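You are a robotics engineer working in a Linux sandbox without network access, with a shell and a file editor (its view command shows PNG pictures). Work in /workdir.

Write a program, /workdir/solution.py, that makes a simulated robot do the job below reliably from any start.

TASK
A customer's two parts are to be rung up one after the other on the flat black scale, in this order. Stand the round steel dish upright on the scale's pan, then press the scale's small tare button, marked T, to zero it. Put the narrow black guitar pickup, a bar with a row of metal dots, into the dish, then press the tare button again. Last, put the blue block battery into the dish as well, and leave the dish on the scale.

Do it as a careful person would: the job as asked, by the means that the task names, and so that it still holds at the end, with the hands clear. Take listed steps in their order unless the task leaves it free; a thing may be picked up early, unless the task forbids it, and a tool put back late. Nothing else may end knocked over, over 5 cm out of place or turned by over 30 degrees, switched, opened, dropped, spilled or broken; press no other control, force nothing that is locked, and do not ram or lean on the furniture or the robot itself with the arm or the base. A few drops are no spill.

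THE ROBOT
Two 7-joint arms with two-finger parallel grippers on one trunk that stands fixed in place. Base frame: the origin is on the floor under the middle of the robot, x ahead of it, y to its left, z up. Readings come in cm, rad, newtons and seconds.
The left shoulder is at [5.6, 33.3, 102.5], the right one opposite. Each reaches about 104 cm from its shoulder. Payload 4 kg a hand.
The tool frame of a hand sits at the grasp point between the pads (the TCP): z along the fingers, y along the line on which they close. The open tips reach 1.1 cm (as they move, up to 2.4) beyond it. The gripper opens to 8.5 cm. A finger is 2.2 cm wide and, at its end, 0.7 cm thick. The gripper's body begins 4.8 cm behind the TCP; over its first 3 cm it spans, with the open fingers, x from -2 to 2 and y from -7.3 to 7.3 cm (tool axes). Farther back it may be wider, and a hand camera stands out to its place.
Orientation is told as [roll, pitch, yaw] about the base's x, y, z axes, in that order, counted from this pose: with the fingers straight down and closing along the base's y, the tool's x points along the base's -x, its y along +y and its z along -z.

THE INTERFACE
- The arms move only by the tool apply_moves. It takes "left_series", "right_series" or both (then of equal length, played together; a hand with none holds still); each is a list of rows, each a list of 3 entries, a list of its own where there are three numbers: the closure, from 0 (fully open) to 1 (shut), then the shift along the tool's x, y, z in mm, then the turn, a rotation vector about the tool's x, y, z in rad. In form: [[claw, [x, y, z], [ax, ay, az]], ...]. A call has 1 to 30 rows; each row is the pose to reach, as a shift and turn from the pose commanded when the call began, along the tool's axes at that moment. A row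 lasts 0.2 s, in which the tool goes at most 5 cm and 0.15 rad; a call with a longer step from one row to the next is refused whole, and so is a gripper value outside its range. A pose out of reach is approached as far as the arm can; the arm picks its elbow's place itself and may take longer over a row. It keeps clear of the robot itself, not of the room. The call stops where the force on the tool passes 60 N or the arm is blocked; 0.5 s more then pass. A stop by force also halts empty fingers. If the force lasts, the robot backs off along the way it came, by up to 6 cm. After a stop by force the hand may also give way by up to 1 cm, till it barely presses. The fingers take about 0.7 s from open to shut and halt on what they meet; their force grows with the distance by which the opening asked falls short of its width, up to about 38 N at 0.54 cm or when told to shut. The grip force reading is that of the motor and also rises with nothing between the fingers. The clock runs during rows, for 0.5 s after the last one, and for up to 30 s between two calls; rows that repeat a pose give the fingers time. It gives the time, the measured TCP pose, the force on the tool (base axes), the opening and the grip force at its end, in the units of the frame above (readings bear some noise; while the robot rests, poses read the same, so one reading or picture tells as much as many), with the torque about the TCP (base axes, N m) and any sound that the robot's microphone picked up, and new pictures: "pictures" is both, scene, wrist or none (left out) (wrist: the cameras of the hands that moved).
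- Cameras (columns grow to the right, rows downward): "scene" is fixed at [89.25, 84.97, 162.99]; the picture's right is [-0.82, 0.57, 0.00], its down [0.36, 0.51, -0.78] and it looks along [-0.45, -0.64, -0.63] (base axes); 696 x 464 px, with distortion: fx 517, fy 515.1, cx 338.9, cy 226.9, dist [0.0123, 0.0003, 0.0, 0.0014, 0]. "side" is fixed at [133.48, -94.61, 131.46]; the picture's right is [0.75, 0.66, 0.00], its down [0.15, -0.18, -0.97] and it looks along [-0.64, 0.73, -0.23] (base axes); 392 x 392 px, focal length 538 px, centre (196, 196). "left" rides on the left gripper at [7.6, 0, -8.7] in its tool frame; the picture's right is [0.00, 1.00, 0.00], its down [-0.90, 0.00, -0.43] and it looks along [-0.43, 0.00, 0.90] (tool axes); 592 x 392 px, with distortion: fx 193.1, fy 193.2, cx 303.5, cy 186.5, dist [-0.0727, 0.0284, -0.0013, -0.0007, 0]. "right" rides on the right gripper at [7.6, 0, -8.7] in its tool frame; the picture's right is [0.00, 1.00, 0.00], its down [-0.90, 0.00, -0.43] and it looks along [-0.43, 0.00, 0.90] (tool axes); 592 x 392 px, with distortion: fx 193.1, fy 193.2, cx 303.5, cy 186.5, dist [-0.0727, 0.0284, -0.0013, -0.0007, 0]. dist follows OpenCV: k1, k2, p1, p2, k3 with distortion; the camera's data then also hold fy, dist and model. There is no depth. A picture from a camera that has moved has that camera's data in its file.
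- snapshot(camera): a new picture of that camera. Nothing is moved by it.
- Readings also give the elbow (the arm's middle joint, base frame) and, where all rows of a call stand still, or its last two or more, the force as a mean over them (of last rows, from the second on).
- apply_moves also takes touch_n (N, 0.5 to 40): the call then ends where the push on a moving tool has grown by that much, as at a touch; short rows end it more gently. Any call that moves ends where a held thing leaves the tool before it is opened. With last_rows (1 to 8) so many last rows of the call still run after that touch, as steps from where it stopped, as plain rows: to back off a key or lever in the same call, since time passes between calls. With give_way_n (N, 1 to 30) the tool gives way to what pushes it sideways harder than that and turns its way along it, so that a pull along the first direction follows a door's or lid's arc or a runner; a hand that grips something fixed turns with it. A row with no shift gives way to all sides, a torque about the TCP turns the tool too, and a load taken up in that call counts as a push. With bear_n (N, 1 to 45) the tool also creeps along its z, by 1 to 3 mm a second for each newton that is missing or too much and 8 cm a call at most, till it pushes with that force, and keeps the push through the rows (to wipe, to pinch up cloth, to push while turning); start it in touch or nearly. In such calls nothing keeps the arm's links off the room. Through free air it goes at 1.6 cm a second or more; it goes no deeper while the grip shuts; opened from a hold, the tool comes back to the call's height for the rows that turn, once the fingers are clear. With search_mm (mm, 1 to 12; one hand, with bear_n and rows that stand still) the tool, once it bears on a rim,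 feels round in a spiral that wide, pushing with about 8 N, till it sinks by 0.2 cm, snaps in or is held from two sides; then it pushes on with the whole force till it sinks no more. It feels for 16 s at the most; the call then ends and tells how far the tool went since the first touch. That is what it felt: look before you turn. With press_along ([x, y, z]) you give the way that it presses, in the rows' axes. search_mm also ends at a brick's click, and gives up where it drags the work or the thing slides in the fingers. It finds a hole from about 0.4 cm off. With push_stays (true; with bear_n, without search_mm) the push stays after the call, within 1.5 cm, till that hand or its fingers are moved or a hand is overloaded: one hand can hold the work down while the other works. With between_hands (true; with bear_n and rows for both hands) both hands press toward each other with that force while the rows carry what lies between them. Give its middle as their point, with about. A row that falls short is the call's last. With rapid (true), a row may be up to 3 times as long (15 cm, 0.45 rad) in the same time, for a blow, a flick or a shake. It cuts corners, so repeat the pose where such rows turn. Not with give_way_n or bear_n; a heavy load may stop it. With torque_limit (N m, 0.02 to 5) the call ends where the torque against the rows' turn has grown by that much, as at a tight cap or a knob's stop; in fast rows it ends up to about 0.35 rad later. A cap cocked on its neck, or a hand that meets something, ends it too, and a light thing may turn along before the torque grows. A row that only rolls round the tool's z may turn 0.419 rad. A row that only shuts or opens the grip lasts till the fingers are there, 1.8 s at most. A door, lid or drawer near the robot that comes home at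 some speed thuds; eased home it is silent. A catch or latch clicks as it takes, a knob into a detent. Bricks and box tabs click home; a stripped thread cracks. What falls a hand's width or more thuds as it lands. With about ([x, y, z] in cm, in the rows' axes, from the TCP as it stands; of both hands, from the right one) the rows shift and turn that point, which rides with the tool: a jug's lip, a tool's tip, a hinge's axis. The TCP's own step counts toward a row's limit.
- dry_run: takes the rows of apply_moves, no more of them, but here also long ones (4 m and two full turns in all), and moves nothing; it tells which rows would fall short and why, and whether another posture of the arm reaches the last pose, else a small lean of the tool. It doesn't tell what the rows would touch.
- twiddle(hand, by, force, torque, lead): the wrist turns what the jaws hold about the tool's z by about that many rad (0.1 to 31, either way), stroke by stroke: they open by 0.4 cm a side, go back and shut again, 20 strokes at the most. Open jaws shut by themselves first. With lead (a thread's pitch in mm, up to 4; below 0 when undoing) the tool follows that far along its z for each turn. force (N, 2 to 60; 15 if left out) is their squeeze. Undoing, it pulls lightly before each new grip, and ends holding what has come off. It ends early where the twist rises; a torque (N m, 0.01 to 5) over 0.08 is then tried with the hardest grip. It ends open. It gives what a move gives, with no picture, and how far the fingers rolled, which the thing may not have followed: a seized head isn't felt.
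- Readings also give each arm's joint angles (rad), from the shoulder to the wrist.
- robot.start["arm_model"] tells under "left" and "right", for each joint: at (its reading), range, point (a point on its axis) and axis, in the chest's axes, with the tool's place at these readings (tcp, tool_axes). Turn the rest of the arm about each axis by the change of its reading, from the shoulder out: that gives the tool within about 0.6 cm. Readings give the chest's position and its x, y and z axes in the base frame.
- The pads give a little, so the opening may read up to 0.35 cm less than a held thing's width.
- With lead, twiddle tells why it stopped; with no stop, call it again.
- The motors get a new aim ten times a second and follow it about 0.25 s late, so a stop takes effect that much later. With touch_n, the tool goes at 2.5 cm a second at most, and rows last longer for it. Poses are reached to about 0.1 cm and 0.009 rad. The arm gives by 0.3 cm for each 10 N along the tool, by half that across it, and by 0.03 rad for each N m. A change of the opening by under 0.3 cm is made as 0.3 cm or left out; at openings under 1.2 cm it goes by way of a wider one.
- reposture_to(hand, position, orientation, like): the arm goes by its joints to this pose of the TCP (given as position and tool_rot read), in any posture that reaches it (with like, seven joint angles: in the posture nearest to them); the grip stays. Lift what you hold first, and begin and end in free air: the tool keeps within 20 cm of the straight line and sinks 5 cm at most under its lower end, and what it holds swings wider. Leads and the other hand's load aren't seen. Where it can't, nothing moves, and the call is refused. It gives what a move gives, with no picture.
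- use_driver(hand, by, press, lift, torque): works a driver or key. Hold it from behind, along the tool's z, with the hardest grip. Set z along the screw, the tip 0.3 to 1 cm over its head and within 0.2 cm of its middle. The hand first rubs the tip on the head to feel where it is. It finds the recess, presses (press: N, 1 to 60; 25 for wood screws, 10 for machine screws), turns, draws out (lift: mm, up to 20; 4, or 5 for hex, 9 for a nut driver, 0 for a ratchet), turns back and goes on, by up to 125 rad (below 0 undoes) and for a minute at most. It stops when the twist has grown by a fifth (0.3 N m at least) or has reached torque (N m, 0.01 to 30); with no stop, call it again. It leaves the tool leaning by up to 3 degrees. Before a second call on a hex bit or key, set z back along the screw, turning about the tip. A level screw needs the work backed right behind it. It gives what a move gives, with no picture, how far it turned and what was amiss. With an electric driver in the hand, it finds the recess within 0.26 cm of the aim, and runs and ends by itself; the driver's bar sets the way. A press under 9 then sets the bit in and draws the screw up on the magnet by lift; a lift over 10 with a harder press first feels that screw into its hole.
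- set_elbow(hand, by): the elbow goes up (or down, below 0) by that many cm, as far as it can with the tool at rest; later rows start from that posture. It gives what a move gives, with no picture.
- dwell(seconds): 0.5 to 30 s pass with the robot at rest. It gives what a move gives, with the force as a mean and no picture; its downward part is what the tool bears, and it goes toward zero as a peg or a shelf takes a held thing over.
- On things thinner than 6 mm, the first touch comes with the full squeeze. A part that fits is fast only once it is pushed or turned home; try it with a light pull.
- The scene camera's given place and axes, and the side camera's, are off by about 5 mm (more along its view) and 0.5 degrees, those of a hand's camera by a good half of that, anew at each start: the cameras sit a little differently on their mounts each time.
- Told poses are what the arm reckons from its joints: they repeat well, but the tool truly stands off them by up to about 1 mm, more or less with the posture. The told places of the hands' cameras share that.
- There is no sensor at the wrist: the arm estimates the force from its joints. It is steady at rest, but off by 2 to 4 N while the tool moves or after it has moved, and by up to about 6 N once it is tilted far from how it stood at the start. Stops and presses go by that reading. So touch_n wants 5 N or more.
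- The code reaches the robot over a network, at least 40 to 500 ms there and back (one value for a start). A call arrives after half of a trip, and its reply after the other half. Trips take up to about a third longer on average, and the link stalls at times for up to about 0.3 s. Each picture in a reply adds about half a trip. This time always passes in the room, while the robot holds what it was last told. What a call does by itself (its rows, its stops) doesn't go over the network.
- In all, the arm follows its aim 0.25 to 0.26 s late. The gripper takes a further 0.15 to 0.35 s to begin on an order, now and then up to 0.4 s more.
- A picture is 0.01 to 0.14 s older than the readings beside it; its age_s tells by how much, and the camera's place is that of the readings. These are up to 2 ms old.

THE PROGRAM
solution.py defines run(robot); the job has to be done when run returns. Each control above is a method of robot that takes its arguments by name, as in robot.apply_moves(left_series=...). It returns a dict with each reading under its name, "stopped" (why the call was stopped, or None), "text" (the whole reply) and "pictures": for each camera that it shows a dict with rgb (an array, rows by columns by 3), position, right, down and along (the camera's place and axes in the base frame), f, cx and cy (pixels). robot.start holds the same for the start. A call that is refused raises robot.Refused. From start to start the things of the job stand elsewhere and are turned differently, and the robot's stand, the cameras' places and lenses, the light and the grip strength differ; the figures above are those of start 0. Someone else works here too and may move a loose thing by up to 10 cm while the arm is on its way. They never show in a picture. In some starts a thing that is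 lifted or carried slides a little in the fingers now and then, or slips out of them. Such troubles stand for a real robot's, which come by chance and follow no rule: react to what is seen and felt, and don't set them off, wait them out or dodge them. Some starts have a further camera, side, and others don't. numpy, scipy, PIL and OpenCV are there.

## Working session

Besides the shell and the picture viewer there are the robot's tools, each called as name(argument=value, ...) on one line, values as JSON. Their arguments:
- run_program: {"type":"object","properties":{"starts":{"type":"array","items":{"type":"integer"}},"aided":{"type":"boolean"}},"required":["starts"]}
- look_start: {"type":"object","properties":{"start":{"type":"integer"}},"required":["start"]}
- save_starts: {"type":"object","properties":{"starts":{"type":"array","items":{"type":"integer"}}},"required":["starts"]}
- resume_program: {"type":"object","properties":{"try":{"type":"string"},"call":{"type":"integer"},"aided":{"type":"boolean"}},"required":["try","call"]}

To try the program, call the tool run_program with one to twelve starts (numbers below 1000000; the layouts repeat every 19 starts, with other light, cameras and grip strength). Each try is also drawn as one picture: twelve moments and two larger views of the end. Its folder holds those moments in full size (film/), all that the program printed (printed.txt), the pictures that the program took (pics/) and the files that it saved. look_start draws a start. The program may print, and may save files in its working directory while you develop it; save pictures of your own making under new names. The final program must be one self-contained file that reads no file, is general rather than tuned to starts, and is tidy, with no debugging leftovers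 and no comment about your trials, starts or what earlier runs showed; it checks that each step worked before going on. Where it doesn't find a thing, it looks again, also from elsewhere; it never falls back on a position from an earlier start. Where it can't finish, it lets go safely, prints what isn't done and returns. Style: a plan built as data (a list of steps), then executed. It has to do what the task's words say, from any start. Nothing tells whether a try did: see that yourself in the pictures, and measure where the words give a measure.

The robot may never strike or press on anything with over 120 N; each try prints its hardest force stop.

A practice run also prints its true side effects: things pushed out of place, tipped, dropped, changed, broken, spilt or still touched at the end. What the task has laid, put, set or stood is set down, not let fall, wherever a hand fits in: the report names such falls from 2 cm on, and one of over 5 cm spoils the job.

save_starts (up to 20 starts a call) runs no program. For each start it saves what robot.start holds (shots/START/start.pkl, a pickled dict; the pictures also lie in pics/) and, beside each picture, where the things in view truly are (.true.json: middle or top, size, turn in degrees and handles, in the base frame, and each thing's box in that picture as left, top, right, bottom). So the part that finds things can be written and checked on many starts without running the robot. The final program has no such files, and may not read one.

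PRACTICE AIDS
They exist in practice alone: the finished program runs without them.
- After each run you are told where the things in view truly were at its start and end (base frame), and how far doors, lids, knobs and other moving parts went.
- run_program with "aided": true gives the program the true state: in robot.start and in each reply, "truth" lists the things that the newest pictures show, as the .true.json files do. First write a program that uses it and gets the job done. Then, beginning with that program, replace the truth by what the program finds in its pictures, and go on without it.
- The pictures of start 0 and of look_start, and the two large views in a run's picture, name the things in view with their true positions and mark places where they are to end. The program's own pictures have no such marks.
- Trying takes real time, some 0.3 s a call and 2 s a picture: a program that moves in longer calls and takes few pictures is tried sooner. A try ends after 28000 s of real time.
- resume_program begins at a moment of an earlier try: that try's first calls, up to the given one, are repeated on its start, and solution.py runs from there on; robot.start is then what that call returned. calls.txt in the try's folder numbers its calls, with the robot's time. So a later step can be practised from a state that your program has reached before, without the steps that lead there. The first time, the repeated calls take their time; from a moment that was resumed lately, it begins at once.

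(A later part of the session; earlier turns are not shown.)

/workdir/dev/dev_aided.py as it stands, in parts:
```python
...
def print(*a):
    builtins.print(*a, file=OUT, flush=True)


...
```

View /workdir/view/a.png

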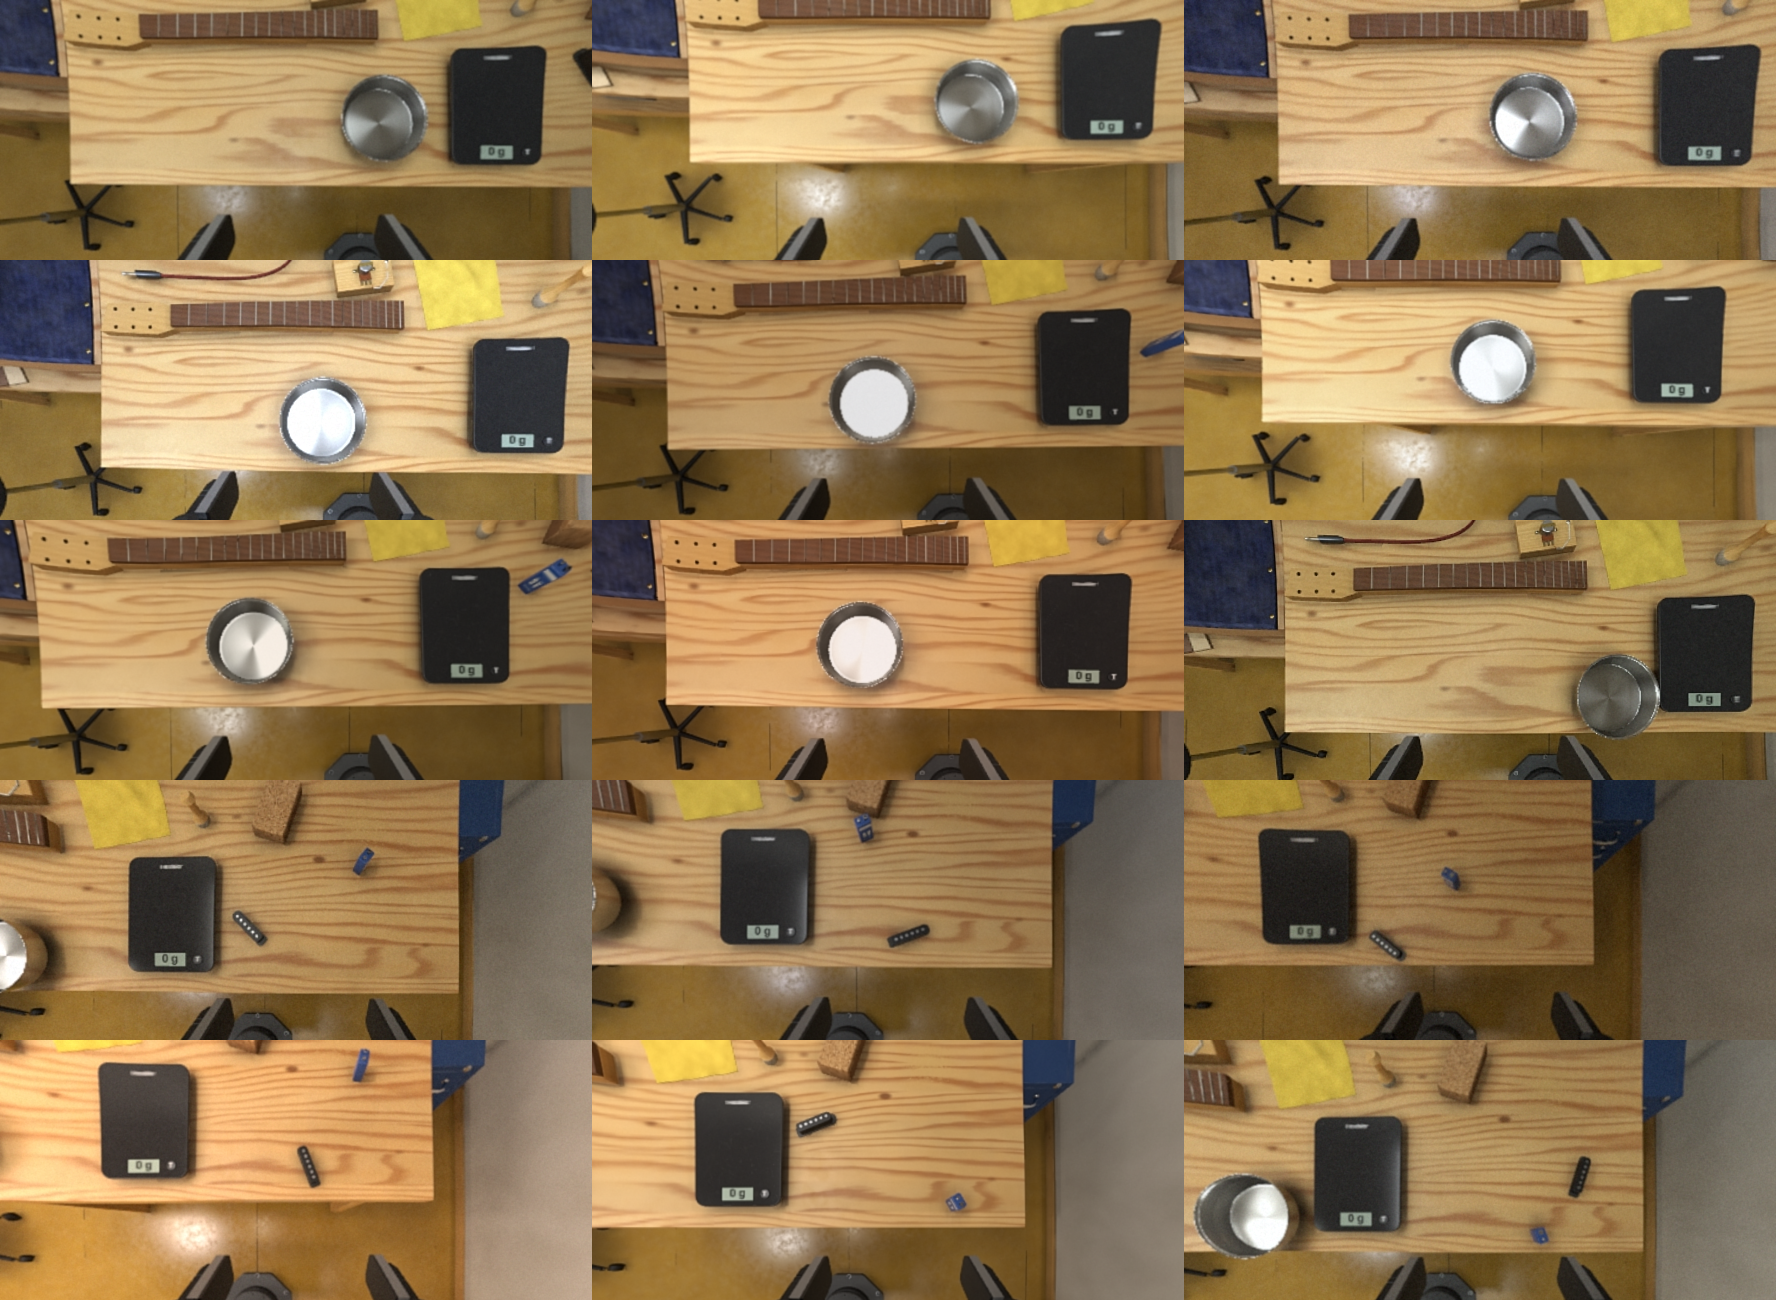

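```bash
cd /workdir && ls -la . dev runs | head -80 && cat dev/dev_aided.py
```

```text
.:
total 44
drwxr-xr-x  8 agent agent 4096 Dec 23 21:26 .
drwxr-xr-x 22 root  root  4096 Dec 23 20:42 ..
drwxr-xr-x  2 agent agent 4096 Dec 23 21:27 dev
drwxr-xr-x  2 agent agent 4096 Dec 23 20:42 pics
drwxr-xr-x 26 agent agent 4096 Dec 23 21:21 runs
drwxr-xr-x 22 agent agent 4096 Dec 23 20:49 shots
-rw-r--r--  1 agent agent 9280 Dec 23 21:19 solution.py
drwxr-xr-x  3 agent agent 4096 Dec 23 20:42 start0
drwxr-xr-x  2 agent agent 4096 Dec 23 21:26 view

dev:
total 56
drwxr-xr-x 2 agent agent 4096 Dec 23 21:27 .
drwxr-xr-x 8 agent agent 4096 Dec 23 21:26 ..
-rw-r--r-- 1 agent agent  859 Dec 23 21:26 cam0.py
-rw-r--r-- 1 agent agent  677 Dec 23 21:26 data.py
-rw-r--r-- 1 agent agent 9280 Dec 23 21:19 dev_aided.py
-rw-r--r-- 1 agent agent 3604 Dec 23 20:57 dev_lib.txt
-rw-r--r-- 1 agent agent  790 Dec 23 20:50 dev_list.py
-rw-r--r-- 1 agent agent  576 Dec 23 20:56 dev_log.py
-rw-r--r-- 1 agent agent  389 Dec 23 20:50 dev_mont.py
-rw-r--r-- 1 agent agent  819 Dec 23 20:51 dev_zoom.py
-rw-r--r-- 1 agent agent  552 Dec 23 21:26 t1.py
-rw-r--r-- 1 agent agent 1388 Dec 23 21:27 t2.py

runs:
total 104
drwxr-xr-x 26 agent agent 4096 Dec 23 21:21 .
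drwxr-xr-x  8 agent agent 4096 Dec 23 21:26 ..
drwxr-xr-x  4 agent agent 4096 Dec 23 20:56 002_start0
drwxr-xr-x  4 agent agent 4096 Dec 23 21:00 003_start0
drwxr-xr-x  4 agent agent 4096 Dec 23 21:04 004_start0
drwxr-xr-x  4 agent agent 4096 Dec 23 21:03 004_start1
drwxr-xr-x  4 agent agent 4096 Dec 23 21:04 004_start2
drwxr-xr-x  4 agent agent 4096 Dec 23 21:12 005_start0
drwxr-xr-x  4 agent agent 4096 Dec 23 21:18 006_start1
drwxr-xr-x  4 agent agent 4096 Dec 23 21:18 006_start2
drwxr-xr-x  4 agent agent 4096 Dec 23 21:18 006_start3
drwxr-xr-x  4 agent agent 4096 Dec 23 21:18 006_start4
drwxr-xr-x  4 agent agent 4096 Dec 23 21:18 006_start5
drwxr-xr-x  4 agent agent 4096 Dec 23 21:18 006_start6
drwxr-xr-x  4 agent agent 4096 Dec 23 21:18 006_start7
drwxr-xr-x  4 agent agent 4096 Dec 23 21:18 006_start8
drwxr-xr-x  4 agent agent 4096 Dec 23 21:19 006_start9
drwxr-xr-x  4 agent agent 4096 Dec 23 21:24 007_start10
drwxr-xr-x  4 agent agent 4096 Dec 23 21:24 007_start11
drwxr-xr-x  4 agent agent 4096 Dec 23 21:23 007_start12
drwxr-xr-x  4 agent agent 4096 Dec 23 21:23 007_start13
drwxr-xr-x  4 agent agent 4096 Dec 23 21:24 007_start14
drwxr-xr-x  4 agent agent 4096 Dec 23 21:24 007_start15
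drwxr-xr-x  4 agent agent 4096 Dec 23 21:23 007_start16
drwxr-xr-x  4 agent agent 4096 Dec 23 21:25 007_start17
drwxr-xr-x  4 agent agent 4096 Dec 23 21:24 007_start18
import pickle
import numpy as np
from scipy.spatial.transform import Rotation as Rot

np.set_printoptions(suppress=True, linewidth=200)
FLIP = np.diag([-1.0, 1.0, -1.0])
LOG = []
import builtins
OUT = open('dbg.txt', 'w')
def print(*a):
    builtins.print(*a, file=OUT, flush=True)


def tool_axes(heading, tilt, lean):
    return (Rot.from_euler('z', heading).as_matrix() @ np.diag([1., -1., -1.])
            @ Rot.from_euler('XY', [lean, tilt]).as_matrix())

class Arm:
    def __init__(self, job, side):
        self.job, self.side = job, side
        self.shoulder = np.array([6.0, 33.0 if side == 'left' else -33.0, 102.5])
        self.claw = 0.0
    def read(self, k):
        return self.job.last[f'{self.side}_{k}']
    def R(self):
        return Rot.from_euler('xyz', self.read('tool_rot')).as_matrix() @ FLIP
    def az(self, p):
        return np.arctan2(p[1] - self.shoulder[1], p[0] - self.shoulder[0])
    def pose(self):
        p = np.array(self.read('position'))
        h, lean, tilt = Rot.from_matrix(self.R() @ np.diag([1., -1., -1.])).as_euler('ZXY')
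        tilt = -tilt
        m = self.job.robot.start['arm_model'][self.side]
        sgn = np.sign(np.dot(m['axis'][6], m['tool_axes'][2]))
        guess = self.az(p) - sgn * self.read('joint angles')[6]
        h += 2 * np.pi * np.round((guess - h) / (2 * np.pi))
        return np.r_[p, h, tilt, lean]
    def rows(self, poses, claw):
        p0, R0 = np.array(self.read('position')), self.R()
        return [[claw, (R0.T @ (q[:3] - p0) * 10).tolist(),
                 Rot.from_matrix(R0.T @ tool_axes(*q[3:])).as_rotvec().tolist()] for q in poses]
    def move(self, *goals, step=3.5, width=None, hold=0, **kw):
        if width is not None:
            self.claw = float(np.clip(1 - width / 8.5, 0, 1))
        a = self.pose(); poses = []
        for g in goals:
            g = np.array(g, float)
            n = int(np.ceil(max(np.linalg.norm(g[:3] - a[:3]) / step, np.abs(g[3:] - a[3:]).sum() / 0.13, 1)))
            poses += [a + (g - a) * (k + 1) / n for k in range(n)]
            a = g
        poses += [a] * hold
        for k in range(0, len(poses), 22):
            r = self.job.call('apply_moves', **{f'{self.side}_series': self.rows(poses[k:k + 22], self.claw)}, **kw)
            if r['stopped']:
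                break
        print(self.side, 'goal', np.round(a, 2), 'got', np.round(self.pose(), 2), 'F', self.read('contact_force'), 'w', self.read('grip_width'), self.read('grip_force'), 'j', self.read('joint angles'), 'STOP', (r['stopped'] or '')[:70])
        return r
    def grip(self, width):
        self.claw = float(np.clip(1 - width / 8.5, 0, 1))
        r = self.job.call('apply_moves', **{f'{self.side}_series': [[self.claw, [0, 0, 0], [0, 0, 0]]]})
        print(self.side, 'grip', width, self.read('grip_width'), self.read('grip_force'), self.read('contact_force'), r['stopped'])

class Job:
    def __init__(self, robot):
        self.robot, self.last = robot, robot.start
        self.truth = {}
        self.note(robot.start)
    def note(self, r):
        for t in r.get('truth') or []:
            self.truth[t['name']] = t
    def call(self, name, **kw):
        r = getattr(self.robot, name)(**kw)
        if 'left_position' in r or 'right_position' in r:
            self.last = {**self.last, **r}
        self.note(r)
        if r.get('heard'): print('HEARD', r['heard'])
        return r
    def snap(self, cam, tag):
        r = self.call('snapshot', camera=cam)
        LOG.append((tag, cam, r['pictures'][cam], r.get('truth'), {k: v for k, v in self.last.items() if k not in ('pictures', 'arm_model', 'truth')}))
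        return r

def run(robot):
    try:
        main(robot)
    finally:
        pickle.dump(LOG, open('log.pkl', 'wb'))


T = 0.445
B = 90.1
def reach(A, q):
    return np.linalg.norm(np.array(q[:3]) - 31 * tool_axes(*q[3:])[:, 2] - A.shoulder)
def up(q, d):
    return np.array(q, float) + [0, 0, d, 0, 0, 0]
def back(q, d):
    return np.array(q, float) - np.r_[d * tool_axes(*q[3:])[:, 2], 0, 0, 0]
def look(J, A, c, z, ahead, tag):
    a = A.az(c); u = np.array([np.cos(a), np.sin(a)])
    q = np.r_[np.array(c[:2]) - ahead * u, z, a, T, 0]
    while reach(A, q) > 71: q[:2] -= u
    p = A.pose()
    A.move(q, width=8.5)
    J.snap(A.side, tag)
def wrap(a): return (a + np.pi) % (2 * np.pi) - np.pi
def C(J, n): return np.array(J.truth[n].get('centre') or J.truth[n]['top'])
DISH, PAN, BUT = 'steel parts dish', 'kitchen scale pan', 'kitchen scale tare button'

def dish(J, L):
    def rim(c, z):
        a = L.az(c)
        return np.array([c[0] - 7.2 * np.cos(a), c[1] - 7.2 * np.sin(a), z, a + np.pi / 2, 0, -0.35])
    look(J, L, C(J, PAN), 105, 13, 'scale')
    for attempt in range(5):
        look(J, L, C(J, DISH), 104, 9, 'dish')
        d = C(J, DISH); q = rim(d, d[2] + 2.0)
        L.move(back(q, 4.5), width=3.5); J.snap('left', 'hoverdish')
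        if np.linalg.norm(C(J, DISH) - d) > 0.3:
            print('EVENT moved at hover', d, C(J, DISH)); continue
        L.move(q, step=0.5, touch_n=8); J.snap('left', 'atdish')
        if np.linalg.norm(C(J, DISH) - d) > 0.3:
            print('EVENT moved at grasp', d, C(J, DISH)); L.move(back(q, 5)); continue
        L.grip(0)
        q = q.copy(); q[2] = 98.8
        r = L.move(q, step=1.5); J.snap('left', 'liftdish')
        print('HELD', C(J, DISH) - L.pose()[:3], J.truth[DISH])
        g = rim(C(J, PAN), 98.8)
        if not r['stopped']:
            r = L.move(g, step=2.5); J.snap('left', 'overpan'); J.snap('right', 'overpan_other')
            print('HELD', C(J, DISH) - L.pose()[:3], J.truth[DISH])
        if r['stopped']:
            print('EVENT', r['stopped'], J.truth[DISH]); L.move(up(L.pose(), 5)); continue
        L.move(up(g, -3.6), step=0.25, touch_n=6)
        L.grip(3)
        L.move(back(L.pose(), 5))
        look(J, L, C(J, PAN), 106, 13, 'dishonscale')
        print('PLACED', J.truth[DISH])
        break
    L.move([50, 36, 116, 0, T, 0])

def tare(J, R):
    b = np.array(J.truth[BUT]['handles'][0])
    look(J, R, b + [0, 3, 0], 102, 5, 'button')
    q = np.r_[b[:2], b[2] + 2.4, 0, 0, 0]
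    R.move(up(q, 3.5), width=0, hold=3); J.snap('right', 'prebutton')
    R.move(up(q, 0.8))
    r = R.move(up(q, -0.8), step=0.15, touch_n=6); J.snap('right', 'press')
    print('PRESS', J.truth[BUT], [l for l in r['text'].split(chr(10)) if 'sound' in l], list(r))
    R.move(up(q, 4))
    look(J, R, b + [0, 3, 0], 102, 5, 'tared')

def part(J, R, name, side):
    for attempt in range(5):
        look(J, R, C(J, name), 103, 7, 'look ' + name)
        t = J.truth[name]; c = C(J, name); h = t['foot_top_z'][1] - t['foot_top_z'][0]
        print('PART', t)
        a = R.az(c); head = a + wrap(2 * (np.radians(t['yaw'] + (90 if 'batt' in name and h < 3 else 0)) - a)) / 2
        d = C(J, DISH); ad = R.az(d)
        spot = d[:2] + side * 2.4 * np.array([-np.sin(ad), np.cos(ad)])
        for tilt in np.arange(0, 0.6, 0.05):
            low = 2.4 * np.cos(tilt) + 1.1 * np.sin(tilt)
            off = 1.2 if h < 3 else 1.0
            z = t['foot_top_z'][0] + low + (0.25 if h < 3 else 1.0)
            q = np.r_[c[:2] - off * np.sin(tilt) * np.array([np.cos(head), np.sin(head)]), z, head, tilt, 0]
            g = np.r_[spot - off * np.sin(tilt) * np.array([np.cos(ad), np.sin(ad)]), z - t['foot_top_z'][0] + 93.25, ad, tilt, 0]
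            if reach(R, up(q, 5)) < 71.5 and reach(R, up(g, 5)) < 70.5: break
        R.move(up(q, 5.5), width=5); J.snap('right', 'hover ' + name)
        if np.linalg.norm(C(J, name) - c) > 0.3:
            print('EVENT moved at hover', c, C(J, name)); continue
        R.move(q, step=0.5, touch_n=8); J.snap('right', 'at ' + name)
        if np.linalg.norm(C(J, name) - c) > 0.3:
            print('EVENT moved at grasp', c, C(J, name)); R.move(up(q, 6)); continue
        R.grip(0)
        print('HELD0', R.R().T @ (C(J, name) - R.pose()[:3]), J.truth[name])
        r = R.move(up(q, 8), step=2); J.snap('right', 'lift ' + name)
        print('HELD', R.R().T @ (C(J, name) - R.pose()[:3]), J.truth[name])
        if not r['stopped']:
            r = R.move(up(g, 4.9), step=2.5); J.snap('right', 'over ' + name)
            print('HELD', R.R().T @ (C(J, name) - R.pose()[:3]), J.truth[name])
        if r['stopped'] or R.read('grip_width') < 1:
            print('EVENT', r['stopped'], J.truth[name]); R.move(up(R.pose(), 3)); J.snap('scene', 'slipped'); continue
        r = R.move(up(g, -1), step=0.25, touch_n=6)
        R.grip(R.read('grip_width') + 1.2)
        R.move(up(R.pose(), 6))
        look(J, R, C(J, PAN), 106, 11, 'in ' + name)
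        print('PLACED', J.truth[name])
        break

def main(robot):
    J = Job(robot)
    for cam in robot.start['pictures']:
        LOG.append(('start', cam, robot.start['pictures'][cam], robot.start['truth'], {k: v for k, v in J.last.items() if k not in ('pictures', 'arm_model', 'truth')}))
    L, R = Arm(J, 'left'), Arm(J, 'right')
    for A, y in ((L, 36), (R, -30)):
        q = A.pose()
        A.move([q[0] + 4, y, 118, q[3] / 2, 0, 0], [50, y, 116, 0, T, 0])
        J.snap(A.side, 'survey')
    dish(J, L)
    tare(J, R)
    part(J, R, 'spare guitar pickup', 1)
    tare(J, R)
    part(J, R, 'block battery', -1)
    R.move([50, -30, 116, 0, T, 0])
```

```bash
cd /workdir && cat dev/data.py dev/cam0.py dev/dev_log.py; cat dev/t2.py
```

```text
import pickle, glob, numpy as np
NAMES={'dish':'steel parts dish','pan':'kitchen scale pan','button':'kitchen scale tare button','pickup':'spare guitar pickup','battery':'block battery'}
def runs(pat=('runs/005_*','runs/006_*','runs/007_*')):
    return [r for p in pat for r in sorted(glob.glob('/workdir/'+p), key=lambda s:(s.split('/')[-1][:3],int(s.split('start')[-1])))]
def load(r):
    known={}
    for i,(tag,cam,pic,truth,last) in enumerate(pickle.load(open(r+'/log.pkl','rb'))):
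        now={t['name']:t for t in truth or []}
        known.update(now)
        yield i,tag,cam,pic,{k:known.get(n) for k,n in NAMES.items()},last,{k:(n in now) for k,n in NAMES.items()}
import numpy as np, cv2
class View:
    def __init__(s,p):
        s.rgb=p['rgb']; s.c=np.array(p['position'],float); s.A=np.array([p['right'],p['down'],p['along']],float)
        s.f=np.array([p['f'],p.get('fy',p['f'])]); s.o=np.array([p['cx'],p['cy']]); s.d=np.array(p.get('dist',np.zeros(5)))
    def project(s,P):
        q=(np.asarray(P,float)-s.c)@s.A.T
        z=np.maximum(q[...,2],1e-3); x=q[...,0]/z; y=q[...,1]/z
        k1,k2,p1,p2,k3=s.d; r=x*x+y*y; g=1+r*(k1+r*(k2+r*k3))
        return np.stack([x*g+2*p1*x*y+p2*(r+2*x*x), y*g+p1*(r+2*y*y)+2*p2*x*y],-1)*s.f+s.o
    def top(s,c,hx,hy,res):
        X,Y=np.meshgrid(c[0]-np.arange(-hx,hx,res)-res/2,c[1]-np.arange(-hy,hy,res)-res/2,indexing='ij')
        uv=s.project(np.stack([X,Y,np.full_like(X,c[2])],-1)).astype(np.float32)
        return cv2.remap(s.rgb,uv[...,0],uv[...,1],cv2.INTER_CUBIC)
import pickle, sys, numpy as np, cv2
L=pickle.load(open(sys.argv[1]+'/log.pkl','rb'))
idx=[int(a) for a in sys.argv[2].split(',')] if len(sys.argv)>2 else range(len(L))
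ims=[]
for i in idx:
    tag,cam,p=L[i][:3]
    im=np.zeros((392,592,3),np.uint8); a=p['rgb'][:392,:592,::-1]; im[:a.shape[0],:a.shape[1]]=a
    cv2.putText(im,f'{i} {tag} {cam}',(5,20),0,0.6,(0,255,0),2); ims.append(im)
while len(ims)%3: ims.append(np.zeros_like(ims[0]))
cv2.imwrite('view/log.png',np.vstack([np.hstack(ims[k:k+3]) for k in range(0,len(ims),3)]))
print([(i,l[0]) for i,l in enumerate(L)])
import sys; sys.path.insert(0,'dev')
from data import *; from cam0 import *
np.set_printoptions(precision=2,suppress=True,linewidth=200)
def lr(a): a=a.reshape(-1,3).astype(float); return np.log((a[:,0]+12)/(a[:,2]+12))
for r in runs():
    out=''
    for i,tag,cam,pic,T,last,vis in load(r):
        v=View(pic)
        if tag=='survey' and cam=='right':
            w=v.top(np.array([68,-30,90.1]),10,15,0.2); l=lr(w)
            s=v.top(np.array(T['pan']['top']),6,6,0.2)
            out+=f"R wood {np.median(w.reshape(-1,3),0)} {np.percentile(l,[5,50,95])} scale {np.median(s.reshape(-1,3),0)} {np.percentile(lr(s),[5,50,95])}"
        if tag=='dish' and 'dish' not in out:
            s=v.top(np.array(T['dish']['centre'])+[0,0,2.1],4.8,4.8,0.2); out+=f" dish {np.percentile(lr(s),[5,50,95])}"
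        if tag=='look block battery' and 'bat' not in out:
            s=v.top(np.array(T['battery']['centre'])+[0,0,2.1],0.8,0.8,0.1); out+=f" bat {np.percentile(lr(s),[5,50])}"
    print(r[-7:],out)
ims=[]
for r in runs()[1:19:2]:
    for i,tag,cam,pic,T,last,vis in load(r):
        if tag=='survey' and cam=='left': ims.append(pic['rgb'][:260,:,::-1])
for r in runs()[2:19:3]:
    for i,tag,cam,pic,T,last,vis in load(r):
        if tag=='survey' and cam=='right': ims.append(pic['rgb'][:260,:,::-1])
cv2.imwrite('view/a.png',np.vstack([np.hstack(ims[k:k+3]) for k in range(0,15,3)]))
```

```bash
cd /workdir && python dev/dev_log.py runs/006_start3 && python - <<'E'
import cv2
a=cv2.imread('/workdir/view/log.png'); print(a.shape)
n=a.shape[0]//392
cv2.imwrite('/workdir/view/a.png',a[392*1:392*5]); cv2.imwrite('/workdir/view/b.png',a[392*5:392*9]); cv2.imwrite('/workdir/view/c.png',a[392*9:])
E
```

```text
[(0, 'start'), (1, 'start'), (2, 'start'), (3, 'start'), (4, 'survey'), (5, 'survey'), (6, 'scale'), (7, 'dish'), (8, 'hoverdish'), (9, 'atdish'), (10, 'liftdish'), (11, 'overpan'), (12, 'overpan_other'), (13, 'dishonscale'), (14, 'button'), (15, 'prebutton'), (16, 'press'), (17, 'tared'), (18, 'look spare guitar pickup'), (19, 'hover spare guitar pickup'), (20, 'at spare guitar pickup'), (21, 'lift spare guitar pickup'), (22, 'over spare guitar pickup'), (23, 'in spare guitar pickup'), (24, 'button'), (25, 'prebutton'), (26, 'press'), (27, 'tared'), (28, 'look block battery'), (29, 'hover block battery'), (30, 'at block battery'), (31, 'lift block battery'), (32, 'over block battery'), (33, 'in block battery')]
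(4704, 1776, 3)
```

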